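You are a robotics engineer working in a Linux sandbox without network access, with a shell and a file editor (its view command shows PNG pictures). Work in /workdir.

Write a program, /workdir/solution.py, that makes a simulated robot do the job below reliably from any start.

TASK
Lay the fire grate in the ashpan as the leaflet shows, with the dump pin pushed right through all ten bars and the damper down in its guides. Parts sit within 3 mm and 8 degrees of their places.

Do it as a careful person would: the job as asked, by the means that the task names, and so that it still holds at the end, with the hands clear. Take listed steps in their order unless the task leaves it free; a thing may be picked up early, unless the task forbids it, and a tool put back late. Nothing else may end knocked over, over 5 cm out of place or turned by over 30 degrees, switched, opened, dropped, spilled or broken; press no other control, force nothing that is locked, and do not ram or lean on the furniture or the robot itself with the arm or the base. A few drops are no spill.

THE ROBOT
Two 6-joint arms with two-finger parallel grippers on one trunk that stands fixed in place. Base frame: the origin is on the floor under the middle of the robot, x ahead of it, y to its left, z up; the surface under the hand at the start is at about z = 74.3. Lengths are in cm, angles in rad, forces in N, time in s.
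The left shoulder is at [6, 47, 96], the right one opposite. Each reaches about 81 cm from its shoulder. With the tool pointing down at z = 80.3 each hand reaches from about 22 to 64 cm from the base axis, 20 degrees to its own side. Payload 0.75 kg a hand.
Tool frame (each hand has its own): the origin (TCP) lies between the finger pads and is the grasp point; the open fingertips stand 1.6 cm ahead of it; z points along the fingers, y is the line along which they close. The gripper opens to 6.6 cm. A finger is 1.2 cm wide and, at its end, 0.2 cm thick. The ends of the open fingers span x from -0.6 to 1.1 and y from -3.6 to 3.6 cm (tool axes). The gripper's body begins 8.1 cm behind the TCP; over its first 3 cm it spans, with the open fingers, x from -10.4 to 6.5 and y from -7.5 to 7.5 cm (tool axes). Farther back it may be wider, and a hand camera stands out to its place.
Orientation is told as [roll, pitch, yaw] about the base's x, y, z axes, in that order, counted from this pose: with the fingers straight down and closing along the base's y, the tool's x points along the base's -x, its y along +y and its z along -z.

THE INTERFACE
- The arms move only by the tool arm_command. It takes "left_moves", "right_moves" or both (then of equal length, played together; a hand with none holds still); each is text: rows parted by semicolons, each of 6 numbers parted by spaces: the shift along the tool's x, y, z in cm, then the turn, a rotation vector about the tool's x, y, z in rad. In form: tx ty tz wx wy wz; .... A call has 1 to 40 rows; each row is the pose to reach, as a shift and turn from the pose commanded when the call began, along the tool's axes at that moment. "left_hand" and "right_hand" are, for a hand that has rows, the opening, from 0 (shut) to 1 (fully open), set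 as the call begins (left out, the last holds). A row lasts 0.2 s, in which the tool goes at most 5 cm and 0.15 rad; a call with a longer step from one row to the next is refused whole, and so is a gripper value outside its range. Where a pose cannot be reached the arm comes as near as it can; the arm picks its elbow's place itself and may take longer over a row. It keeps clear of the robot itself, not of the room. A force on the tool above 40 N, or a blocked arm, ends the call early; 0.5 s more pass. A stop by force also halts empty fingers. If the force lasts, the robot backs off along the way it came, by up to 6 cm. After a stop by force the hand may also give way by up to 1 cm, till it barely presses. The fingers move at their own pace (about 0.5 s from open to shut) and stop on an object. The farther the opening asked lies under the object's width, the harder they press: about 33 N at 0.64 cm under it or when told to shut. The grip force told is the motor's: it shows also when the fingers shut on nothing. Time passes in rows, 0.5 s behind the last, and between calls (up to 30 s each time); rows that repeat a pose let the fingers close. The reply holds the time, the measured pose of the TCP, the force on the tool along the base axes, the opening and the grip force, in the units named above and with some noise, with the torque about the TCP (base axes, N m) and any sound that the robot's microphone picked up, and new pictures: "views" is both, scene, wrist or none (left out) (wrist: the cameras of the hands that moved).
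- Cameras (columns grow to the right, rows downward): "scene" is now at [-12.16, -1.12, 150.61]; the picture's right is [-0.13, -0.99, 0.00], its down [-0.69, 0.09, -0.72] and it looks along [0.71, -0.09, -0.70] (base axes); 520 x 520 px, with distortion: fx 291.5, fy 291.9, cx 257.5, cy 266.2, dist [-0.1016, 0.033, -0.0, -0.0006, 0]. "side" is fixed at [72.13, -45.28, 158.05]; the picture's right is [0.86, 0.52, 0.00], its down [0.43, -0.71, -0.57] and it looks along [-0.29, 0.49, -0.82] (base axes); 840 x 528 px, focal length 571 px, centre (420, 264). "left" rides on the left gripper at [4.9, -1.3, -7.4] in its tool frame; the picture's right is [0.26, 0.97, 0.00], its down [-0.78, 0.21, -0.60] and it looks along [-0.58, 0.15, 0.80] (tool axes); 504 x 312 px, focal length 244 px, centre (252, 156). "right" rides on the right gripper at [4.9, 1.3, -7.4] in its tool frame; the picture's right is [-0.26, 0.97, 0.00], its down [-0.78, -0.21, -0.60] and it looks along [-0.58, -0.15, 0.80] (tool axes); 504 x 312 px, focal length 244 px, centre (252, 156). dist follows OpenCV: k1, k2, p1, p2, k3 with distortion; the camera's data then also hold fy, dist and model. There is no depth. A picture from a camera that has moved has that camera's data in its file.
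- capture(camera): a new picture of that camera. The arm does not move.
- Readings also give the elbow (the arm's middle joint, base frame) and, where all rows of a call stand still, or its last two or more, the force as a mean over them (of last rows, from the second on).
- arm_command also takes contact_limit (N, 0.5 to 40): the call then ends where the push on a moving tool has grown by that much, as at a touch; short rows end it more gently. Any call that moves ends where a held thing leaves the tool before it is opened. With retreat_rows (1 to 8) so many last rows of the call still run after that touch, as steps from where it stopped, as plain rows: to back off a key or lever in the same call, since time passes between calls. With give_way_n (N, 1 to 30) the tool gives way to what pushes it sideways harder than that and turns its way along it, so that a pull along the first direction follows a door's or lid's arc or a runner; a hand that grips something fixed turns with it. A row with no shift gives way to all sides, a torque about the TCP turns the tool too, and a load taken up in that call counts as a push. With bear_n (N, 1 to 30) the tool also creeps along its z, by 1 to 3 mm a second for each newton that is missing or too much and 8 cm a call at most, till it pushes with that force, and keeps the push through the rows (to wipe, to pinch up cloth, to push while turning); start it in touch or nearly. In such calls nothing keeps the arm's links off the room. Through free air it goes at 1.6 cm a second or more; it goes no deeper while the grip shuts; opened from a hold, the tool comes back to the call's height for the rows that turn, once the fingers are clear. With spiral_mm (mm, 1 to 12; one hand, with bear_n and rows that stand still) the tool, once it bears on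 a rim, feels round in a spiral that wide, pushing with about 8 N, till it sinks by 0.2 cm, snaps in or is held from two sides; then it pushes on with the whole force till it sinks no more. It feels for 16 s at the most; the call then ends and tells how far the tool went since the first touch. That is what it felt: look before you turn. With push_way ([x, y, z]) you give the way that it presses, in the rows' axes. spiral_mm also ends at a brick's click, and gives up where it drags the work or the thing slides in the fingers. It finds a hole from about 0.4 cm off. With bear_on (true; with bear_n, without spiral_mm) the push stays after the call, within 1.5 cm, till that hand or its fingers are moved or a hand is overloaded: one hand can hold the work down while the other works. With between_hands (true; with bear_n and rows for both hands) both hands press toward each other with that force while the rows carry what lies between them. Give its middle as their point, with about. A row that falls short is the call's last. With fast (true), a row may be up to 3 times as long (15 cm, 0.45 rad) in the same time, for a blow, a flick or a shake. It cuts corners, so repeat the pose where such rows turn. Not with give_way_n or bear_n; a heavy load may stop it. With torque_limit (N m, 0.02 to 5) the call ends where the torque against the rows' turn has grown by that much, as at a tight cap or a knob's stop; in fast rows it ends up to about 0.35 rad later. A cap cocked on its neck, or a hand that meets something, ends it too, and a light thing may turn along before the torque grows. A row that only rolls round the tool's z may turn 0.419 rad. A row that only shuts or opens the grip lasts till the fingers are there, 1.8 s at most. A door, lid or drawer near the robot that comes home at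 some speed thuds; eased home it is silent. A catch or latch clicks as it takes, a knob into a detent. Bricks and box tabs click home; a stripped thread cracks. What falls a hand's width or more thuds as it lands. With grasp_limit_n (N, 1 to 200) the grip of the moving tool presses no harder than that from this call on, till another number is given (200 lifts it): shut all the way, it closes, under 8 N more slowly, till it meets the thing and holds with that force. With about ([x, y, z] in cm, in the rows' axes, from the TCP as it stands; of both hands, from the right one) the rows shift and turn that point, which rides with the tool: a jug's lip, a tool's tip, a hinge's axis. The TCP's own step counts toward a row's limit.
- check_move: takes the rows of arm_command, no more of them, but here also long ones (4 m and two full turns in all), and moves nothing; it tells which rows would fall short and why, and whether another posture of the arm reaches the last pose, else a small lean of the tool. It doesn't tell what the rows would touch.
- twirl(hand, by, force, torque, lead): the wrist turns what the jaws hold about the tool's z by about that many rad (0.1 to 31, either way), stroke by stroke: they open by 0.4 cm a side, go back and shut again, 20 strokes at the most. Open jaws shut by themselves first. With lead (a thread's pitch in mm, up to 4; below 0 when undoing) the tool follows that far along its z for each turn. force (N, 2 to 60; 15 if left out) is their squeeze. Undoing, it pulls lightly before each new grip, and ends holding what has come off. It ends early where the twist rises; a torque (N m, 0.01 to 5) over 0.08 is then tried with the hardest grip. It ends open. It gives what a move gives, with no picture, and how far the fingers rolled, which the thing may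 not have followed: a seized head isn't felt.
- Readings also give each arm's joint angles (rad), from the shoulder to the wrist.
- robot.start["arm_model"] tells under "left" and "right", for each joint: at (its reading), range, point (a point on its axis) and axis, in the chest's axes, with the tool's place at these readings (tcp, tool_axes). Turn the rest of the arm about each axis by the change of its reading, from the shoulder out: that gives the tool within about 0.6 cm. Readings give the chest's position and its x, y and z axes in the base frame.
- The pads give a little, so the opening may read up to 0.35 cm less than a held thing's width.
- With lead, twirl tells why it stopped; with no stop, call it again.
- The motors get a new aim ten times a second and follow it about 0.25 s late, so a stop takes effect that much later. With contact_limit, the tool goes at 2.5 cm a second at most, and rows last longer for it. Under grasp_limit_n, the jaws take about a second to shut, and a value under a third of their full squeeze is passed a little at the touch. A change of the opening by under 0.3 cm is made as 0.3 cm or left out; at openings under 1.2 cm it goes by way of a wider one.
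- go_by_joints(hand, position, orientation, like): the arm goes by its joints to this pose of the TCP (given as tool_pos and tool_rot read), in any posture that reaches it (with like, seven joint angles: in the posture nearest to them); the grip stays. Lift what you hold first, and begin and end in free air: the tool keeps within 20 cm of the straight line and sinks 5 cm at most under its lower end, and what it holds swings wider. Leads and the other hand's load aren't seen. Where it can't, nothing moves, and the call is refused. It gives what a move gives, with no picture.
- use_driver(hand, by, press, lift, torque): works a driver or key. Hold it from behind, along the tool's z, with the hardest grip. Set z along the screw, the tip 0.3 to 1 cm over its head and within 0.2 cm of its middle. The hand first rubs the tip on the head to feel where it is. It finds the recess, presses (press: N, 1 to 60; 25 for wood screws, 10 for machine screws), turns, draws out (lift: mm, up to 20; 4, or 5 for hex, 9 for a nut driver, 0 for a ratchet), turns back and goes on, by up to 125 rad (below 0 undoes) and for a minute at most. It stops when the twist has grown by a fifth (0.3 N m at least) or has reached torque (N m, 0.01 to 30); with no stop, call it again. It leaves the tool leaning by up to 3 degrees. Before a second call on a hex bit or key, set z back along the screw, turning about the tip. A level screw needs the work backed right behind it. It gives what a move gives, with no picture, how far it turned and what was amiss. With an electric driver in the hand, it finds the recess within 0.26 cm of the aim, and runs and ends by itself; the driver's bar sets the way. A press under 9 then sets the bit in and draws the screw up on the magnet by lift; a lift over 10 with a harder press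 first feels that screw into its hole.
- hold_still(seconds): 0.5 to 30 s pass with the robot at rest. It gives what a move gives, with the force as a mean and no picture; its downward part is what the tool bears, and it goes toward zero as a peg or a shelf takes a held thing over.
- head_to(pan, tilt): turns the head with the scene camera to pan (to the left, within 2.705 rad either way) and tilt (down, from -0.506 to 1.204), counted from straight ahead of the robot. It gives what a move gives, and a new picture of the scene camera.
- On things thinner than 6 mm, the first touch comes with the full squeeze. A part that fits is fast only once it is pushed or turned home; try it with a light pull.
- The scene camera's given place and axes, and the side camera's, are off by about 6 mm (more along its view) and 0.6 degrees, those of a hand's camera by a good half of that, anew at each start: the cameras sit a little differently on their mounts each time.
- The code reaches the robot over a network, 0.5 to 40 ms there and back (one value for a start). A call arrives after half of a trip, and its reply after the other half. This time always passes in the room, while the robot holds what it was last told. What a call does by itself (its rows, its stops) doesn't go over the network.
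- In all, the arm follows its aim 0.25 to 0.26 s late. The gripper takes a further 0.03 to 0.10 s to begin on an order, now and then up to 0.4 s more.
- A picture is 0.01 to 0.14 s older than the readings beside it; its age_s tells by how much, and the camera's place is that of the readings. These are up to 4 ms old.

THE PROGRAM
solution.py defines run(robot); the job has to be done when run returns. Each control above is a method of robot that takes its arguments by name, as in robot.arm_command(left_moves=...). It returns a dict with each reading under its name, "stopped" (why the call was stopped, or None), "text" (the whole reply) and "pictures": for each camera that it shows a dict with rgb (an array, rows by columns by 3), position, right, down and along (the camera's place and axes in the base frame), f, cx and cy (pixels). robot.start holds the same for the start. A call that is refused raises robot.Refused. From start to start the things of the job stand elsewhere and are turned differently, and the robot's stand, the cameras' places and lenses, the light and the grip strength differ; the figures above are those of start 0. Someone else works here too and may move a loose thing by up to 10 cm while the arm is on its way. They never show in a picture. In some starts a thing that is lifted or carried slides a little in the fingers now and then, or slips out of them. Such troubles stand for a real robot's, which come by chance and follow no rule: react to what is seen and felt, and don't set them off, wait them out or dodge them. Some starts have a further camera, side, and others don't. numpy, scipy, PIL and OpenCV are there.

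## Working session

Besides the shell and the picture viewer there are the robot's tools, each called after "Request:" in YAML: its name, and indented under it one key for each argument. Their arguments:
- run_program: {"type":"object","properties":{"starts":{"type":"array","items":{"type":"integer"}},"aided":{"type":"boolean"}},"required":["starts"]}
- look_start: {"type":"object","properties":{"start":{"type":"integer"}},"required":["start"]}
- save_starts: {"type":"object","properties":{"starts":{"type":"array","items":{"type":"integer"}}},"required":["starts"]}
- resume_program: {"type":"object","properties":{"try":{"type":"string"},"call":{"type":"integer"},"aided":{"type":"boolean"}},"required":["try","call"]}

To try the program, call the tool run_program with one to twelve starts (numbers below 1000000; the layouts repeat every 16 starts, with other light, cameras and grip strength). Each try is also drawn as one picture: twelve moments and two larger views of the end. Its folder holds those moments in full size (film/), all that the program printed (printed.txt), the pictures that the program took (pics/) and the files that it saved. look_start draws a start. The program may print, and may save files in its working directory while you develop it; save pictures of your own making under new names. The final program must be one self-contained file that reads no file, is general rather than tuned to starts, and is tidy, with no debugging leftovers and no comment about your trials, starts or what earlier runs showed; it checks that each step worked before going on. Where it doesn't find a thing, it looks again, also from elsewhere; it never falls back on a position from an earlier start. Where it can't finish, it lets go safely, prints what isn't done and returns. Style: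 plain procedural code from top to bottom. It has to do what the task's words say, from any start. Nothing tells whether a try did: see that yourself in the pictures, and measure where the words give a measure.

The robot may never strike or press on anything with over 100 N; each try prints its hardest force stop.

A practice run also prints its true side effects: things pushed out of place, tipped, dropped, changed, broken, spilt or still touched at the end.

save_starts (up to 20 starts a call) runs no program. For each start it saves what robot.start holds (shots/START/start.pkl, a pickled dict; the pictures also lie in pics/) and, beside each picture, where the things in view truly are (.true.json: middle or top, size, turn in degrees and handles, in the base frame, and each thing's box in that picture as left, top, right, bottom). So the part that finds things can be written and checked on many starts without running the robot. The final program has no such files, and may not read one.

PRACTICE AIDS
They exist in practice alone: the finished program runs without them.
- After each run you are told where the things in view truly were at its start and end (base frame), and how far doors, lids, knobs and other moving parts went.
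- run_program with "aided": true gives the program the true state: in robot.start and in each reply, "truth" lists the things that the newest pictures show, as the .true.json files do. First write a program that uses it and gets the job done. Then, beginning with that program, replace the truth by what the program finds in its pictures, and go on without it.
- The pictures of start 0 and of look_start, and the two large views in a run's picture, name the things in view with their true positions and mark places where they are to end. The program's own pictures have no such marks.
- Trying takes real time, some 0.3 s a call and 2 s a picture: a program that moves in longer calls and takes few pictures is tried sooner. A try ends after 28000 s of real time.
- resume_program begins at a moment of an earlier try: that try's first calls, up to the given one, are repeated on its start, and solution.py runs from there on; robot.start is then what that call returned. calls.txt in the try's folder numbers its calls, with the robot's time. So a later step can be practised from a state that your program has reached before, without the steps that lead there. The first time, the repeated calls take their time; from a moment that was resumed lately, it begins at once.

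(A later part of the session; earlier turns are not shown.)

```bash
cd /workdir && cat src/g_grips.py
```

```text
# ---------------------------------------------------------------- grips and plans


def grips_across(closing, heading, points, leans, width, spare, cost, short=0.0):
    """Grips that close along one axis of a part, the fingertips at one of the points.

    The fingers come along heading, turned about the closing axis by one of the leans (degrees).
    Each point is its place and what that adds to the cost. Spare is the opening beyond the width
    (in a tight place the least opening has to do), and short how far from the point the tips may
    come to rest on what the part lies on.
    """
    grips = []
    for (point, extra), lean, way in product(points, np.radians(leans), BOTH):
        along = turn(closing * lean) @ heading
        axes = np.c_[np.cross(closing * way, along), closing * way, along]
        grips.append(Record(tool=pose(point, axes) @ pose(-TIP), width=width, opening=width + spare,
                            least=width + min(spare, 0.8), short=short, rock=np.eye(4),
                            cost=cost + extra + 0.6 * lean ** 2))
    return grips


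def varied(record, **changes):
    return Record(**{**vars(record), **changes})


def rocked(grips, axis, foot, angles):
    """The grips, each coming at a slant. The closing fingers rock the part round on its foot."""
    sweeps = 4 * np.linalg.norm(foot) * np.abs(angles)
    return [varied(grip, rock=pose(foot) @ turned(axis * angle) @ pose(-foot),
                   opening=grip.opening + sweep, least=grip.least + sweep,
                   cost=grip.cost + 2 + 4 * abs(angle))
            for grip, (angle, sweep) in product(grips, zip(angles, sweeps))]


def spots(axis, offsets, rest):
    return [(axis * offset + rest, 0.12 * offset ** 2) for offset in offsets]


LEANS = (-52, -45, -38, -30, -20, -10, 0, 10, 20, 30, 38, 45, 52)
THREE_TEETH = 2 * NOTCH_PITCH + 0.7


def bar_grips():
    offsets = (-4.8, -4, -3, -2, -1, 0, 1, 2, 3, 4, 4.8)
    grips = grips_across(Y, -Z, spots(X, offsets, 0.25 * Z), LEANS, 0.8, 1.5, 0)
    grips += grips_across(Y, Z, spots(X, (-4, -2.5, 0, 2.5, 4), -0.1 * Z), LEANS[::2], 0.75, 1.5, 2)
    for side in BOTH:
        for depth, leans in ((0.4, (-10, 0, 10)), (0.2, (-38, -24, 24, 38))):
            grips += grips_across(Z, side * Y, spots(X, offsets[1::2], depth * side * Y), leans,
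                                  2.4, 1.0, 2.8 - 2 * depth, 0.4)
    return grips


def bearer_grips():
    teeth = np.array([-2, -1, 0, 1, 2]) * NOTCH_PITCH
    grips = grips_across(X, -Z, spots(Y, teeth, -0.5 * Z), LEANS, 0.6, 1.6, 0)
    grips += grips_across(X, Z, spots(Y, teeth[::2], -0.6 * Z), LEANS[::2], 0.6, 1.6, 2)
    for height, leans in ((0.9, LEANS[3:-3]), (1.05, LEANS[:3] + LEANS[-3:])):
        grips += grips_across(Y, -Z, spots(Y, teeth, height * Z), leans, THREE_TEETH, 0.65, 2)
    for side in BOTH:
        for depth, leans in ((0.35, (-10, 0, 10)), (0.15, (-38, -24, 24, 38))):
            grips += grips_across(Z, side * X, spots(Y, teeth, depth * side * X), leans,
                                  3.8, 1.0, 2.8 - 2 * depth, 0.4)
    return grips


def pin_grips():
    grips = []
    for roll in np.arange(24) * np.pi / 12:
        closing, heading = turn(Y * roll) @ X, turn(Y * roll) @ -Z
        grips += grips_across(closing, heading, [(0.45 * heading - 10 * Y, 0)],
                              (10, 20, 30, 40), 1.6, 1.4, 0, 0.15)
        grips += grips_across(closing, heading, [(0.3 * heading - 3.5 * Y, 0)],
                              (-40, -20, 0, 20), 0.48, 1.5, 2, 0.15)
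    return grips


def damper_grips():
    by_faces = grips_across(X, -Z, spots(Y, (-3, -1.8, 1.8, 3), 1.1 * Z), LEANS, 0.3, 1.7, 0.5)
    grips = by_faces + grips_across(X, Z, spots(Y, (-2, 2), -1.0 * Z), LEANS[::2], 0.3, 1.7, 2)
    for roll in np.arange(24) * np.pi / 12:
        closing, heading = turn(X * roll) @ Y, turn(X * roll) @ -Z
        grips += grips_across(closing, heading, [(0.6 * Z - 1.4 * X + 0.7 * heading, 0)],
                              (0, -15, -30, -45, -58), 1.4, 1.5, 0)
        grips += grips_across(closing, X, [(0.6 * Z - 0.9 * X, 0)], (0,), 1.4, 1.5, 1)[:1]
    for side in BOTH:
        grips += grips_across(Z, side * X, spots(Y, (-4, -2, 0, 2, 4), 0.55 * side * X), LEANS[::2],
                              4.4, 1.2, 2)
    return grips + rocked(by_faces, Y, -2.2 * Z, (0.25, 0.4, 0.5))


def awkward_grips(kind):
    """Grips that only serve to get a fallen part out of a tight or far place."""
    angles, grips = (-0.7, -0.45, -0.25, 0.25, 0.45, 0.7), []
    for side in BOTH if kind == "bar" else ():
        grips += rocked(grips_across(Y, -side * Z, spots(X, (-3, 0, 3), 0.4 * side * Z), LEANS[::2],
                                     0.8, 1.0, 0, 0.2), X, -0.6 * side * Z, angles)
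        grips += grips_across(Y, -side * Z, spots(X, (-3, 0, 3), 0.6 * side * Z), LEANS[2:-2],
                              0.8, 0.45, 3)
    for side in BOTH if kind == "bearer" else ():
        teeth = np.arange(-3, 4) * NOTCH_PITCH
        grips += rocked(grips_across(X, -side * Z, spots(Y, teeth[1::2], 0.9 * side * Z),
                                     LEANS[::2], 0.6, 1.0, 0, 0.2), Y, -1.5 * side * Z, angles)
        grips += grips_across(Y, side * X, spots(Y, teeth, 0.25 * side * X + 1.5 * Z), LEANS,
                              THREE_TEETH, 0.65, 3.5, 0.4)
    return grips


def possible(kind, grips):
    """The grips in which the open hand is clear of the part itself."""
    return [grip for grip in grips if grip.opening <= FULL_OPENING and gap(
        finger_bodies(grip.tool, grip.opening) + [(HANDS[side], grip.tool) for side in BOTH],
        [(SHAPES[kind], inverse(grip.rock))], 0.1) >= 0.1]


GRIPS = {kind: possible(kind, grips) for kind, grips in dict(
    bar=bar_grips(), bearer=bearer_grips(), pin=pin_grips(), damper=damper_grips()).items()}
AWKWARD_GRIPS = {kind: possible(kind, awkward_grips(kind)) for kind in GRIPS}

# The seats in the pan's frame, and where each kind of part hovers before it goes in.
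SEATS = dict(bearer=[pose((x, 0, 4.07)) for x in (4, -4)],
             bar=[pose((0, side * (k + 0.5) * NOTCH_PITCH, 5.77))
                  for side in BOTH for k in range(5)],
             pin=[pose((0, 0.2, 5.78))], damper=[pose((-6.97, 0, 2.7))])
HOVER = dict(bearer=5.0 * Z, bar=3.0 * Z, pin=-21.5 * Y, damper=4.6 * Z - 0.8 * X)
STANDOFF = 3.0  # how far back from a grip the fingers wait and look
RELEASE_SPARE = 0.55
HAND_OVER_COST = 4


def backed(tool, distance):
    return tool @ pose(-Z * distance)


def tool_on(job, thing, grip):
    """Where the tool has to stand to close on the part with this grip."""
    return place_of(job, thing) @ grip.rock @ grip.tool


def releases(kind):
    """The poses, in a seat's frame, in which a part may be let go, each with its cost."""
    if kind == "pin":
        return [(turned(Y * roll), 0) for roll in np.arange(24) * np.pi / 12]
    if kind == "damper":
        return [(pose(Z * 0.1), 0)]
    heights = (0.15,) if kind == "bearer" else (0.25, 0.55)
    rolls = (0,) if kind == "bearer" else (0, -0.13, 0.13)
    return [(pose(Z * height, turn(X * roll) @ turn(Z * yaw)), height + 15 * abs(roll))
            for height, roll, yaw in product(heights, rolls, (0, np.pi))]


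def crowding(arm, tools, opening, around):
    """A cost for the lack of room round the hand at these poses: inf where it would touch."""
    fingers = gap([body for tool in tools for body in finger_bodies(tool, opening)], around, 0.35)
    if fingers < 0.04:
        return np.inf
    hand = gap([(HANDS[arm.side], tool) for tool in tools], around, 1.5)
    return np.inf if hand < 0.4 else 5 * (0.35 - fingers) + 1.5 * (1.5 - hand)


def reach_cost(arm, tools):
    """The strain at the worst of the poses; inf if the wrist would have to flip between them."""
    joints = np.array([joints_for(arm, tool) for tool in tools])
    if np.abs(np.diff(joints, axis=0)).max() > 1.5:
        return np.inf
    return max(strain(arm, tool) for tool in tools)


def pick_choices(job, thing, grips):
    """The hands and grips that reach the part, with their costs. A held part has just its own."""
    if thing.on in job.arms:
        grip = varied(thing.on.grip, tool=inverse(own_pose(thing)))
        return [Record(arm=thing.on, grip=grip, cost=0, roll=thing.on.joints[5], crowding=0)]
    choices = []
    for arm, grip in product(job.arms, grips):
        tool = tool_on(job, thing, grip)
        if tool[2, 2] < -0.45:
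            cost = reach_cost(arm, [tool, backed(tool, STANDOFF), raised(tool, 4)]) + grip.cost
            roll = joints_for(arm, tool)[5]
            cost += sum(2 * (tried is grip) + (tried.width == grip.width) for tried in thing.missed)
            choices.append(Record(arm=arm, grip=grip, cost=cost + 0.15 * abs(roll), roll=roll,
                                  crowding=None))
    return [choice for choice in choices if choice.cost < np.inf]


def pick_crowding(job, thing, pick):
    """The cost of the lack of room for a pick. Where there is little, the hand opens less."""
    if pick.crowding is None:
        grip, tool = pick.grip, tool_on(job, thing, pick.grip)
        tools = [backed(tool, back) for back in (grip.short, 1, 2, STANDOFF)]
        pick.crowding, pick.opening = min(
            (crowding(pick.arm, tools, opening, obstacles(job, thing)) + extra, opening)
            for opening, extra in ((grip.opening, 0), (grip.least, 1)))
    return pick.crowding


def best_pick(job, thing):
    """The most upright of the easy ways to take the part, whatever is to follow, or None."""
    picks = pick_choices(job, thing, GRIPS[thing.kind] + AWKWARD_GRIPS[thing.kind])
    for pick in picks:
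        pick.cost += 6 * (1 + tool_on(job, thing, pick.grip)[2, 2])
    return cheapest(picks, lambda pick: pick_crowding(job, thing, pick))


def way_in(job, kind, seat, release, grip):
    """The tool's poses from the hover to where it lets go."""
    frame = place_of(job, job.pan) @ seat
    hover = pose(HOVER[kind], release[:3, :3])
    return [frame @ nudged(hover, between(hover, release) * share) @ grip.tool
            for share in (0, 0.5, 1)]


def put_choices(job, kind, seat, arm, grip):
    """The releases that the arm can reach with this grip, with their costs."""
    choices = []
    for release, cost in releases(kind):
        if (release @ grip.tool)[2, 2] < -0.5:
            tools = way_in(job, kind, seat, release, grip)
            cost += reach_cost(arm, tools + [backed(tools[-1], STANDOFF)])
            cost += 0.3 * (1 + tools[-1][2, 2])
            choices.append(Record(arm=arm, grip=grip, release=release, cost=cost,
                                  roll=joints_for(arm, tools[-1])[5]))
    return [choice for choice in choices if choice.cost < np.inf]


def put_crowding(job, thing, seat, put):
    tools = way_in(job, thing.kind, seat, put.release, put.grip)
    return crowding(put.arm, tools + [backed(tools[-1], 1)], put.grip.width + RELEASE_SPARE,
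                    obstacles(job, thing))


def meeting_cost(job, thing, plan):
    """Choose the pose in the air at which the part passes from one hand to the other."""
    giver, taker, given, taken = plan.pick.arm, plan.put.arm, plan.pick.grip, plan.put.grip
    coming = [body for back in (0, 1.5, STANDOFF, 2 * STANDOFF)
              for body in hand_bodies(taker, backed(taken.tool, back), taken.opening)]
    apart = gap(hand_bodies(giver, given.tool, given.opening), coming, 2)
    if apart < 0.8:
        return np.inf
    up = -unit(given.tool[:3, 2] + taken.tool[:3, 2])
    left = unit(given.tool[:3, 2] - taken.tool[:3, 2]) * giver.side
    best, level = np.inf, np.array([np.cross(left, up), left, up])
    for yaw, pitch, roll in product((0, -0.5, 0.5), (-0.25, -0.6, 0.15), (0, -0.25, 0.25)):
        axes = turn(Z * yaw) @ turn(Y * pitch) @ turn(X * roll) @ level
        lowest = (thing.shape.dots @ axes[2]).min()
        place = pose((-4, -0.7 * job.board[1, 3], max(12, 9.5 - lowest)), axes)
        cost = 0.3 * (abs(yaw) + abs(roll)) + sum(
            reach_cost(arm, [backed(place @ grip.tool, back) for back in (0, 2 * STANDOFF)])
            + 4 * max(0, (place @ grip.tool)[2, 2] + 0.5)
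            for arm, grip in ((giver, given), (taker, taken)))
        if cost < best:
            best, plan.meeting = cost, place
    return best + 1.5 * (2 - apart)


def cheapest(choices, extra_cost, most=40):
    """The choice whose cost and extra cost are least together. The extra is slow to reckon."""
    best, feasible = None, 0
    for choice in sorted(choices, key=lambda c: c.cost):
        if choice.cost >= (best.cost if best else np.inf) or feasible >= most:
            break
        choice.cost += extra_cost(choice)
        feasible += choice.cost < np.inf
        if choice.cost < (best.cost if best else np.inf):
            best = choice
    return best


def put_options(job, thing, seat, arms):
    """The best way into the seat for each hand and grip that has one."""
    puts = [cheapest(put_choices(job, thing.kind, seat, arm, grip),
                     lambda put: put_crowding(job, thing, seat, put))
            for arm, grip in product(arms, GRIPS[thing.kind])]
    return [put for put in puts if put]


def plan_for(job, thing, seat):
    """The best way to bring the part to the seat, by one hand or from hand to hand, or None."""
    def crowded(plan):
        cost = pick_crowding(job, thing, plan.pick)
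        return cost + put_crowding(job, thing, seat, plan.put) if cost < np.inf else cost

    picks = pick_choices(job, thing, GRIPS[thing.kind])
    plans = [Record(pick=pick, put=put, cost=pick.cost + put.cost + 0.3 * abs(pick.roll - put.roll))
             for pick in picks for put in put_choices(job, thing.kind, seat, pick.arm, pick.grip)]
    direct = cheapest(plans, crowded)
    if direct and direct.cost < HAND_OVER_COST + 3:
        return direct
    picks = [pick for pick in picks if pick_crowding(job, thing, pick) < np.inf]
    puts = put_options(job, thing, seat, [arm for arm in job.arms
                                          if any(pick.arm is not arm for pick in picks)])
    pairs = [Record(pick=pick, put=put,
                    cost=pick.cost + pick.crowding + put.cost + put.grip.cost + HAND_OVER_COST)
             for pick in picks for put in puts if put.arm is not pick.arm
             and -0.65 < pick.grip.tool[:3, 2] @ put.grip.tool[:3, 2] < 0.55]
    handed = cheapest(pairs, lambda plan: meeting_cost(job, thing, plan))
    return min(filter(None, (direct, handed)), key=lambda plan: plan.cost, default=None)


def slides_of(job, thing):
    """For each clear way along the ground, the distance after which the part is best to take."""
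    place, around, slides = place_of(job, thing), obstacles(job, thing), []
    length = unit(place[:3, thing.shape.half.argmax()] * (1, 1, 0))
    for way in (length, -length, np.cross(Z, length), np.cross(length, Z)):
        best = Record(cost=np.inf)
        for distance in np.arange(1.5, 15.1, 1.5):
            moved = pose(way * distance) @ place
            if gap([(thing.shape, raised(moved, 0.4))], around, 0) < -0.15 or moved[0, 3] < -17:
                break
            set_place(job, thing, moved, None, ON_THE_BOARD)
            pick = best_pick(job, thing)
            if pick and pick.cost + 0.1 * distance < best.cost:
                best = Record(way=way, distance=distance, cost=pick.cost + 0.1 * distance)
        slides += [best] * bool(best.cost < np.inf)
    set_place(job, thing, place, None, spread(0.08, 0.015))
    return slides


def push_for(job, thing):
    """How shut fingers can best push a part that no grip reaches to where one does, or None."""
    def crowded(push):
        down = [backed(push.tool, back) for back in (0, 1.5, STANDOFF)]
        along = [pose(push.shift * share) @ push.tool for share in np.linspace(0, 1, 9)]
        return (crowding(push.arm, down, 0, obstacles(job))
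                + crowding(push.arm, along, 0, obstacles(job, thing)))

    dots, pushes = apply(place_of(job, thing), thing.shape.dots), []
    middle, slides = place_of(job, thing)[:3, 3], slides_of(job, thing)
    leans = (-0.45, -0.25, 0, 0.25, 0.45)
    for slide, arm, quarter, pitch, roll in product(slides, job.arms, range(4), leans, leans):
        tip = middle + slide.way * (((dots - middle) @ slide.way).min() - 1.3)
        tip[2] = dots[:, 2].min() + 0.5
        axes = turn(Z * (np.arctan2(slide.way[1], slide.way[0]) + quarter * np.pi / 2))
        tool = pose(tip, axes @ turn((roll, pitch, 0)) @ FINGERS_DOWN) @ pose(-TIP)
        shift = slide.way * (slide.distance + 1)
        cost = reach_cost(arm, [backed(tool, STANDOFF), tool, pose(shift) @ tool]) + slide.cost
        pushes.append(Record(arm=arm, tool=tool, shift=shift, cost=cost + pitch ** 2 + roll ** 2))
    return cheapest(pushes, crowded)
```

```bash
cd /workdir && cat src/h_skills.py src/z_run.py
```

```text
# ---------------------------------------------------------------- handling

ON_THE_BOARD = spread((0.3, 0.3, 0.05), (0.01, 0.01, 0.03))
JUST_GRASPED = spread((0.12, 0.03, 0.12), (0.02, 0.04, 0.01))
SLIPPED = spread((0.6, 0.03, 0.6), (0.08, 0.25, 0.03))


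def spot(job, eyes, thing, doubt, shaded=False):
    """Look for a part near where it should be, once more with this much more doubt if need be.
    False, and the part counts as lost, if the pictures show that it isn't there. In the hand's
    shade less of its outline has to show."""
    views, errors, covariance = [snap(job, arm) for arm in eyes], job.errors.copy(), job.covariance
    for more, needed in [(0, SEEN), (1, SEEN + 0.1)] + [(0, SEEN - 0.15)] * shaded:
        job.errors[:], job.covariance = errors, covariance.copy()
        loosen(job, thing, more * doubt)
        absorb(job, views)
        if thing.shown < 20 or thing.share >= needed:
            return True
    thing.lost = True
    return False


def gripping(arm):
    return max(arm.grip.width - 0.45, 0.08) < arm.opening < arm.grip.width + 0.3


def holding(job, eyes, thing):
    """Whether the part is still in its hand, and the arm free. Measures its place there anew."""
    return gripping(thing.on) and not thing.on.halted and spot(job, eyes, thing, SLIPPED)


def grasp(job, thing, arm, grip, opening):
    """Close the hand on a part that lies or is held out. If that fails, the hand backs off."""
    def goal(back):
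        return backed(tool_on(job, thing, grip), back)

    def fail():
        set_opening(job, arm, opening)
        glide(job, arm, backed(tool_pose(arm), STANDOFF))
        thing.missed.append(grip)
        return False

    offered, around = thing.on in job.arms, obstacles(job, thing)
    rest = 0.1 * sum(gap(finger_bodies(goal(back), opening), around, 0) < 0
                     for back in np.arange(0.1, grip.short + 0.01, 0.1))
    backs = [2 * STANDOFF] * offered + [STANDOFF, 1.4, rest]
    if not travel(job, arm, goal(backs[0]), opening):
        thing.missed.append(grip)
        return False
    for back in backs[1:]:
        if not spot(job, [arm], thing, SLIPPED if offered else ON_THE_BOARD, not offered):
            return fail()
        glide(job, arm, goal(back))
        settle(job, arm, goal(back) @ pose(TIP), pose(TIP),
               (0.12 + 0.1 * back, 0.12 + grip.short / 3, 0.12 + 0.2 * back + grip.short / 3,
                0.03, 0.05, 0.02))
    if arm.halted and np.linalg.norm(miss(arm, goal(rest))[:3]) > 0.4:
        return fail()
    arm.halted = False
    set_opening(job, arm, 0)
    arm.grip = grip
    if not gripping(arm):
        thing.lost = True
        return fail()
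    pinched = pose(apply(grip.tool, TIP))
    ideal = inverse(grip.tool) @ pinched
    found = inverse(tool_pose(arm)) @ tool_on(job, thing, grip) @ ideal
    held = nudged(ideal, between(ideal, found) * (1, 0, 1, 0, 1, 0)) @ inverse(pinched)
    set_place(job, thing, tool_pose(arm) @ held, arm, JUST_GRASPED)
    return True


def lift(job, thing):
    arm, place = thing.on, place_of(job, thing)
    height = next((height for height in (4, 6, 8)
                   if gap([(thing.shape, raised(place, height))], obstacles(job), 1.2) >= 1.2), 10)
    glide(job, arm, raised(tool_pose(arm), height), 0.6)
    loosen(job, thing, CARRIED)
    return holding(job, [arm], thing)


def carry(job, thing, goal):
    return travel(job, thing.on, goal @ inverse(own_pose(thing)))


def steer(job, thing, goal, tolerance=None, point=(0, 0, 0)):
    """Bring the held part straight to the goal, and a point of it within the tolerances, if any."""
    arm, held = thing.on, own_pose(thing)
    if glide(job, arm, goal @ inverse(held)) and tolerance is not None:
        settle(job, arm, goal @ pose(point), held @ pose(point), tolerance)


def let_go(job, thing, place, on):
    """Open the hand a little and back it off. The part is then expected at this place."""
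    arm = thing.on
    set_opening(job, arm, max(arm.opening + 0.2 + RELEASE_SPARE, 1.3))
    set_place(job, thing, place, on, spread(0.12, 0.02))
    glide(job, arm, backed(tool_pose(arm), STANDOFF), 0.6)


def hand_over(job, thing, plan):
    giver, taker, grip = plan.pick.arm, plan.put.arm, plan.put.grip
    park(job, taker)
    if not (carry(job, thing, plan.meeting) and holding(job, [giver], thing)
            and grasp(job, thing, taker, grip, grip.opening)):
        return False
    set_opening(job, giver, giver.grip.opening)
    glide(job, giver, backed(tool_pose(giver), 2 * STANDOFF), 0.6)
    loosen(job, thing, CARRIED)
    return holding(job, [giver, taker], thing)


def resting_axes(job, thing):
    """Ways to lay a held part down, each with its cost: on a face, or else much as it is held."""
    axes, along = place_of(job, thing)[:3, :3], thing.shape.half.argmax()
    length = axes[:, along]
    as_held = turn(-Z * np.arctan2(length[1], length[0])) @ axes
    level = turn(Y * np.arcsin(length[2])) @ as_held
    faces = [turn(X * quarter * np.pi / 2) @ np.roll(np.eye(3), -along, 0) for quarter in range(4)]
    return [(turn(Z * eighth * np.pi / 4) @ lean, cost + 0.5 * np.abs(lean[2]) @ thing.shape.half)
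            for lean, cost in [*((face, 0) for face in faces), (level, 1.5), (as_held, 4)]
            for eighth in range(8)]


def regrip_cost(place, puts, around):
    """What it costs to take a part from this place with a grip that can put it in."""
    def crowded(pick):
        return crowding(pick.arm, [pick.tool], pick.opening, around)

    picks = [Record(arm=put.arm, tool=place @ put.grip.tool, opening=put.grip.opening,
                    cost=put.cost + put.grip.cost) for put in puts]
    for pick in picks:
        pick.cost += strain(pick.arm, pick.tool) if pick.tool[2, 2] < -0.6 else np.inf
    best = cheapest(picks, crowded, 3)
    return min(best.cost if best else np.inf, HAND_OVER_COST + 3)


def set_down(job, thing, seat=None):
    """Lay a held part on a free patch of the board, if possible so that one hand can then take it
    to the seat. There it has to be found anew."""
    def awkward(choice):
        room = gap([(thing.shape, raised(choice.place, 0.7))], around, 0.9)
        if room < 0.2:
            return np.inf
        tools = [backed(choice.place @ tool, back) for back in (0, STANDOFF)]
        cost = 4 * (0.9 - room) + crowding(arm, tools, arm.opening + 1, around)
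        return cost + regrip_cost(choice.place, puts, around) if cost < np.inf else cost

    arm, tool, around = thing.on, inverse(own_pose(thing)), obstacles(job)
    puts = [] if seat is None else put_options(job, thing, seat, job.arms)
    choices = []
    for (axes, cost), x, y, up in product(resting_axes(job, thing), (-12.5, -10, 0, 9.5),
                                          range(-20, 21, 5), (0.2, 0.6)):
        place = pose((x, y, up - (thing.shape.dots @ axes[2]).min()), axes)
        on_board = (np.abs(apply(place, thing.shape.dots)[:, :2]) < (15, 26)).all()
        if on_board and (place @ tool)[2, 2] < -0.45:
            cost += reach_cost(arm, [place @ tool, raised(place @ tool, 5)]) + 3 * up
            choices.append(Record(place=place, cost=cost + 0.1 * np.linalg.norm(place[:2, 3])))
    best = cheapest(choices, awkward, 150)
    if best is None or not carry(job, thing, raised(best.place, 4)):
        return False
    steer(job, thing, best.place)
    let_go(job, thing, place_of(job, thing), None)
    thing.lost = True
    return True


def push_free(job, thing, push):
    """Push a part along the ground with the shut fingers. It then has to be found anew."""
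    arm, tool = push.arm, push.tool
    if not travel(job, arm, backed(tool, 2 * STANDOFF), FULL_OPENING):
        return False
    for back in (STANDOFF, 1, 0):
        absorb(job, [snap(job, arm)])
        glide(job, arm, backed(tool, back), opening=0.1)
        settle(job, arm, backed(tool, back) @ pose(TIP), pose(TIP),
               (0.2, 0.2, 0.15 + 0.2 * back, 1, 1, 1))
    for share in (1 / 3, 2 / 3, 1):
        glide(job, arm, pose(push.shift * share) @ tool, 0.4)
    pushed = pose(push.shift - unit(push.shift)) @ place_of(job, thing)
    set_place(job, thing, pushed, None, ON_THE_BOARD)
    thing.lost = True
    return glide(job, arm, backed(pose(-0.5 * unit(push.shift)) @ tool_pose(arm), 2 * STANDOFF))


def post_watcher(job, arm, target, wish, tools):
    """Bring the free hand's camera to watch the other at work. Gives the cameras to use."""
    watcher, target = other(job, arm), apply(place_of(job, job.pan), target)
    around = obstacles(job) + [body for tool in [*tools, tool_pose(arm)]
                               for body in laden_bodies(job, arm, joints_for(arm, tool))]
    for distance in (27, 32, 38):
        post = vantage(job, watcher, target, wish, distance, around, 3.5)
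        if post is not None:
            there = np.abs(miss(watcher, post)).max() < 0.5 and watcher.opening > 6
            if there or travel(job, watcher, post, FULL_OPENING):
                return [watcher, arm]
    park(job, watcher)
    return [arm]


def line_up(job, eyes, thing, goal, tolerance, point=(0, 0, 0)):
    """Look and steer in turn until a point of the held part is at the goal. False if it slipped."""
    for _ in range(3):
        if not holding(job, eyes, thing) or job.pan.credit < DISCREDITED:
            return False
        lack = between(place_of(job, thing) @ pose(point), goal() @ pose(point))
        if np.all(np.abs(lack) < 1.5 * np.array(tolerance)):
            break
        steer(job, thing, goal(), tolerance, point)
    return True


# Where a part hovers over its seat, where it is aimed, within what tolerances, and how far from
# the front the other hand watches.
STATIONS = dict(bearer=(5.0 * Z, 3.3 * Z, (0.07, 0.15, 0.2, 0.025, 0.04, 0.01), 0.55),
                bar=(3.2 * Z, 1.9 * Z, (0.15, 0.1, 0.2, 0.04, 0.025, 0.02), 0.1))


def lower_in(job, thing, seat, release):
    """Set a held bearer or bar down into its notches."""
    def goal(shift):
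        return place_of(job, job.pan) @ seat @ pose(shift, release[:3, :3])

    def height():
        return between(goal(release[:3, 3]), place_of(job, thing))[2]

    arm, (hover, aim, tolerance, ahead) = thing.on, STATIONS[thing.kind]
    tools = [goal(shift) @ inverse(own_pose(thing)) for shift in (hover + 3 * Z, 0 * Z)]
    if not carry(job, thing, goal(hover)):
        return False
    eyes = post_watcher(job, arm, (seat[0, 3], 0, 5.5), (ahead, -0.8 * arm.side, -0.6), tools)
    for _ in range(3):
        if not line_up(job, eyes, thing, lambda: goal(aim), tolerance):
            return False
        trail = arm.trail
        steer(job, thing, goal(release[:3, 3]))
        for limit in (1.5, 1.0, 0.6):
            if 0.15 < height() < limit:
                steer(job, thing, goal(release[:3, 3]))
        if not holding(job, eyes, thing):
            return False
        if height() < 0.5:
            seated = place_of(job, job.pan) @ seat @ turned(Z * turn_of(release[:3, :3])[2])
            let_go(job, thing, seated, job.pan)
            return spot(job, eyes, thing, spread(0.5, 0.1))
        arm.trail = trail
        glide(job, arm, raised(tool_pose(arm), hover[2] - height() - release[2, 3]))
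        loosen(job, thing, CARRIED)
    return False


def slide_damper(job, thing, seat, release):
    """Slide the held damper down its guides. It goes in tipped: the low corner feels its way down
    the pan's wall, which leads it behind the lip, and across to its guide, which centres it."""
    def corner(side):
        return np.array([0, 6 * side, -2.2])

    def goal(ahead, outward, height, tip):
        frame = pose(corner(side) + (ahead, outward * side, height), turn((-tip * side, -0.03, 0)))
        return place_of(job, job.pan) @ seat @ frame @ pose(-corner(side))

    def heights():
        here = inverse(place_of(job, job.pan) @ seat) @ place_of(job, thing)
        return apply(here, [corner(side), corner(-side)])[:, 2] + 2.2

    def feel(*stops):
        for stop in stops:
            steer(job, thing, goal(*stop))
            arm.trail = trail
        loosen(job, thing, spread(0.08, 0.025))
        return holding(job, eyes, thing)

    arm, side = thing.on, thing.on.side
    tools = [goal(-1, 0, height, 0) @ inverse(own_pose(thing)) for height in (8, 0)]
    if not carry(job, thing, goal(-1, -0.3, 4.7, 0.1)):
        return False
    eyes = post_watcher(job, arm, (seat[0, 3], 0, 5.5), (0.35, -0.8 * arm.side, -0.6), tools)
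    for _ in range(4):
        if not line_up(job, eyes, thing, lambda: goal(-0.35, -0.3, 4.4, 0.1),
                       (0.15, 0.12, 0.2, 0.02, 0.03, 0.008), corner(side)):
            return False
        trail = arm.trail
        if not feel((0.22, -0.3, 4.3, 0.1), (0.2, -0.3, 2.7, 0.1)):
            return False
        if heights()[0] < 3.2 and not feel((0.15, 0.3, 2.7, 0.1), (0.12, 0.25, 2.3, 0.02)):
            return False
        if heights().max() < 3.1 and not feel((0.03, 0, 1.2, 0), (0, 0, 0, 0)):
            return False
        if heights().max() < 0.9:
            let_go(job, thing, place_of(job, job.pan) @ seat, job.pan)
            return spot(job, eyes, thing, spread(0.5, 0.1))
        glide(job, arm, raised(tool_pose(arm), 4.7 - heights().min()))
        arm.trail, side = trail, -side
        loosen(job, thing, CARRIED)
    return False


PIN_POINT = 10.9 * Y
PIN_ENTRY = -9.0 * Y  # the first hole, from the pin's seat


def threaded(job, thing, seat):
    """Whether the pin's point has entered the hole in the pan's wall."""
    here = inverse(place_of(job, job.pan) @ seat) @ place_of(job, thing)
    hole = apply(inverse(here), PIN_ENTRY)
    lined_up = here[1, 1] > 0.9 and np.hypot(*hole[::2]) < 0.6
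    return thing.kind == "pin" and lined_up and hole[1] < PIN_POINT[1]


def push_pin(job, thing, seat, release):
    """Push the held pin through the pan's walls and the bars until its knob meets the wall.
    Where it catches, it is drawn back a little and tried with its point led another way."""
    def goal(short, wiggle=0 * Y):
        return (place_of(job, job.pan) @ seat @ pose(PIN_ENTRY, turn(wiggle))
                @ pose(-PIN_ENTRY - Y * short, release[:3, :3]))

    def lack():
        return between(place_of(job, thing), goal(0))[:3] @ goal(0)[:3, 1]

    def watched():
        if not threaded(job, thing, seat):
            return holding(job, eyes, thing)
        absorb(job, [snap(job, eye) for eye in eyes])
        return gripping(arm) and not arm.halted

    arm, begun = thing.on, threaded(job, thing, seat)
    if begun:
        axes = goal(0)[:3, :3].T @ place_of(job, thing)[:3, :3]
        release = release @ turned(Y * np.arctan2(axes[0, 2], axes[2, 2]))
    elif not carry(job, thing, goal(22)):
        return False
    eyes = post_watcher(job, arm, (0, -11, 6), (0.8, -0.3, -0.4),
                        [goal(short) @ inverse(own_pose(thing)) for short in (22, 10, 0)])
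    for short in () if begun else (21.3, 20.6, 20.6):
        if not holding(job, eyes, thing) or job.pan.credit < DISCREDITED:
            return False
        steer(job, thing, goal(short), (0.08, 0.2, 0.08, 0.012, 1, 0.012), PIN_POINT)
    stalls, wiggle, home = 0, 0 * Y, False
    while not home and watched():
        before, trail = lack(), arm.trail
        stride = 1.5 if before > 18 else 2.2
        short = max(before - stride, 0.9) if before > 1.8 else -0.3 - 0.1 * thing.failures
        steer(job, thing, goal(short, wiggle))
        home = short < 0 and lack() < 0.6
        if home:
            relax(job, arm, trail)
        elif lack() > (before + short) / 2:
            stalls, arm.trail = stalls + 1, trail
            wiggle = 0.02 * (X * np.cos(2.4 * stalls) + Z * np.sin(2.4 * stalls))
            steer(job, thing, goal(lack() + 0.8, wiggle) if stalls < 8 else goal(22))
            loosen(job, thing, CARRIED)
            loosen(job, job.pan, PUSHED / 4)
            if stalls == 8:
                return False
    if not threaded(job, thing, seat):
        return False
    let_go(job, thing, goal(0) if home else place_of(job, thing), job.pan)
    if home:
        set_place(job, thing, goal(0), job.pan, spread((0.04, 0.4, 0.04), 0.003))
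    look_at(job, arm, apply(place_of(job, thing), -PIN_POINT), (0.6, 0, -0.8), 17)
    return spot(job, eyes, thing, spread((0.1, 1, 0.3), 0.05))


# ---------------------------------------------------------------- the job


def survey(job, arm, distance):
    """Look at the hand's half of the board from several sides. That shows the arm's errors, and
    which parts aren't in their holders."""
    side = arm.side
    sights = (((-5, -14 * side, 1), (0.6, 0, -0.8), 6),
              ((-11, -10 * side, 1), (-0.1, 0.6 * side, -0.8), 0),
              ((0, -4 * side, 3), (0.2, 0.7 * side, -0.7), 0),
              ((7, -16 * side, 1), (0.7, 0, -0.7), 1),
              ((-3, -20 * side, 1), (0.4, 0.4 * side, -0.8), -1))
    views = [look_at(job, arm, target, wish, distance + more, UNKNOWN_ROOM, 3.0)
             for target, wish, more in sights]
    views = [view for view in views if view]
    if len(views) < 3 or not any(calibrate_mount(job, arm, views) > 0.85 for _ in range(3)):
        return False
    now, doubt = arm.joints, job.covariance.copy()
    for last_round in (False, False, True):
        job.covariance, counts = doubt.copy(), 0
        for view in views:
            arm.joints = view.joints
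            fade_rest(job, arm, np.ones(6))
            absorb(job, [view])
            counts += np.array([(t.shown, t.shown * t.share) for t in job.things])
        for thing, (shown, met) in zip(job.things, counts):
            thing.credit = 0
            if last_round and thing.pose[1, 3] * side < 3 and shown > 40 and met < 0.62 * shown:
                thing.lost = True
    arm.joints = now
    return sum(view.taken for view in views) >= 3


def set_up(job):
    """Find the board, and survey it with both hands' cameras."""
    for pan, tilt in ((0, 0.9), (0.25, 0.75), (-0.25, 1.05)):
        board = find_board(job.robot.head_to(pan=pan, tilt=tilt)["pictures"]["scene"])
        if board is not None:
            break
    else:
        return False
    place_kit(job, board)
    for arm in job.arms:
        reset_command(job, arm)
    for arm in job.arms:
        follow(job, arm, joint_path(arm, [arm.joints, parked(arm)]), FULL_OPENING)
    for arm in job.arms:
        free_arm(job, arm)
        if not (survey(job, arm, 24) or free_arm(job, arm) or survey(job, arm, 28)):
            return False
        park(job, arm)
    return True


def free_arm(job, arm):
    """Raise a hand clear that was stopped or still holds a part, and know its command again."""
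    if arm.halted or load_of(job, arm) and tool_pose(arm)[2, 3] < 14:
        arm.halted = False
        glide(job, arm, raised(tool_pose(arm), 5))
        arm.halted = False
    if arm.adrift and (load_of(job, arm) is None and park(job, arm) or tool_pose(arm)[2, 3] > 13):
        reset_command(job, arm)


def seat_of(job, thing):
    """The number of the seat that the part lies in, or None."""
    if thing.lost or thing.on in job.arms:
        return None
    for number, seat in enumerate(SEATS[thing.kind]):
        here = inverse(place_of(job, job.pan) @ seat) @ place_of(job, thing)
        alike = dict(pin=here[1, 1], damper=min(here[1, 1], here[2, 2])).get(
            thing.kind, min(abs(here[1, 1]), here[2, 2]))
        if np.linalg.norm(here[:3, 3]) < 0.27 and alike > np.cos(0.125):
            return number
    return None


def open_seats(job):
    """The seats that are still empty, in the leaflet's order, each with its kind of part."""
    taken = {(thing.kind, seat_of(job, thing)) for thing in job.things[1:]}
    return [(kind, seat) for kind, seats in SEATS.items() for number, seat in enumerate(seats)
            if (kind, number) not in taken]


def take_stock(job):
    """Free the arms, and search for the parts that slipped or are no longer where they were."""
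    for arm in job.arms:
        load = load_of(job, arm)
        if load and not gripping(arm):
            set_place(job, load, place_of(job, load), None, ON_THE_BOARD)
            load.lost = True
        free_arm(job, arm)
    covered = any(thing.kind == "bar" and thing.on is job.pan for thing in job.things)
    for thing in job.things:
        if thing.on is job.pan and (job.pan.lost or covered and thing.kind == "bearer"):
            thing.credit = 0
        thing.lost |= bool(thing.credit < DISCREDITED)
    for thing in job.things:
        if thing.lost and not thing.missing:
            found = search(job, thing)
            thing.missing = not found and thing.on not in job.arms
            if not found and thing.on in job.arms:
                set_down(job, thing)
            if found and thing is not job.pan and seat_of(job, thing) is not None:
                set_place(job, thing, place_of(job, thing), job.pan, spread(0.05, 0.01))


def choose_part(job, kind, seat):
    """The part to lay in this seat, and the plan for it. One that is held or lies on the pan
    goes first; then those on the seat's side of the board."""
    def in_the_way(thing):
        dots = apply(inverse(place_of(job, job.pan)) @ place_of(job, thing), thing.shape.dots)
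        return thing.on in job.arms or (np.abs(dots[:, :2]) < (6.7, 9)).all(1).any()

    near = Y * 12 * np.sign(seat[1, 3] or job.board[1, 3])
    loose = [t for t in job.things if t.kind == kind and not t.lost and seat_of(job, t) is None]
    loose.sort(key=lambda t: (t.on not in job.arms, not in_the_way(t),
                              np.linalg.norm(place_of(job, t)[:3, 3] - near) + 4 * t.failures))
    best = None, None
    for thing in loose:
        plan = plan_for(job, thing, seat)
        if plan and (best[1] is None or plan.cost < best[1].cost - 1):
            best = thing, plan
        if thing.on in job.arms or best[1] and (best[1].cost < 6 or in_the_way(best[0])):
            break
    return best


def lay(job, thing, seat, plan):
    """Carry out a plan, checking every step."""
    if thing.on not in job.arms:
        pick, begun = plan.pick, threaded(job, thing, seat)
        if other(job, pick.arm).opening < 6:
            park(job, other(job, pick.arm))
        if not grasp(job, thing, pick.arm, pick.grip, pick.opening):
            return False
        if not begun and not lift(job, thing):
            return False
        revised = plan_for(job, thing, seat)
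        if revised and (revised.put.arm is pick.arm or plan.put.arm is not pick.arm):
            plan = revised
    if plan.put.arm is not thing.on and not hand_over(job, thing, plan):
        return False
    put_in = dict(pin=push_pin, damper=slide_damper).get(thing.kind, lower_in)
    return put_in(job, thing, seat, plan.put.release) and seat_of(job, thing) is not None


def rescue(job, kind):
    """With no plan for any part of a kind, pick one up to lay it down better, or push one to where
    it can be picked up. Failing that, search for all of them again."""
    loose = [t for t in job.things if t.kind == kind and seat_of(job, t) is None]
    for thing in sorted((t for t in loose if not t.lost), key=lambda t: t.failures):
        thing.failures += 1
        pick = best_pick(job, thing)
        if pick:
            return grasp(job, thing, pick.arm, pick.grip, pick.opening) and lift(job, thing)
        push = push_for(job, thing)
        if push:
            return push_free(job, thing, push)
    for thing in loose:
        thing.lost, thing.missing = True, False
    return False


def assemble(job):
    """Fill the seats in order until a last look round shows them all filled, or too much fails."""
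    failures, inspected = 0, False
    while failures < 20:
        take_stock(job)
        if job.pan.lost:
            return
        if not open_seats(job):
            if inspected:
                return
            for y in (-6, 6):
                views_round(job, apply(place_of(job, job.pan), (-2, y, 5)), 24, 2)
            inspected = True
            continue
        kind, seat = open_seats(job)[0]
        thing, plan = choose_part(job, kind, seat)
        held = next((t for t in job.things if t.on in job.arms), None)
        inspected = False
        if held and (held is not thing or held.failures % 3 == 2):
            held.failures += 1
            failures += 1 if set_down(job, held, seat if held.kind == kind else None) else 4
        elif plan is None:
            failures += 1 if rescue(job, kind) else 4
        elif not lay(job, thing, seat, plan):
            failures, thing.failures = failures + 1, thing.failures + 1


def wind_up(job):
    """Put down whatever is still held, take the hands away, and tell how the job stands."""
    for arm in job.arms:
        free_arm(job, arm)
        load = load_of(job, arm)
        if load and not set_down(job, load):
            drop = gap([(load.shape, place_of(job, load))], obstacles(job), 20)
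            steer(job, load, raised(place_of(job, load), -drop))
            let_go(job, load, place_of(job, load), None)
    for arm in job.arms:
        free_arm(job, arm)
        park(job, arm)
    missing = [kind for kind, _ in open_seats(job)]
    if missing:
        print("Not done, still to be put in:",
              ", ".join(f"{kind} x {missing.count(kind)}" for kind in SEATS if kind in missing))
    else:
        print("The grate is laid, the pin pushed through and the damper down.")


def run(robot):
    job = new_job(robot)
    if not set_up(job):
        print("Not done: the kit's board could not be made out, so nothing was laid.")
        return
    assemble(job)
    wind_up(job)
```

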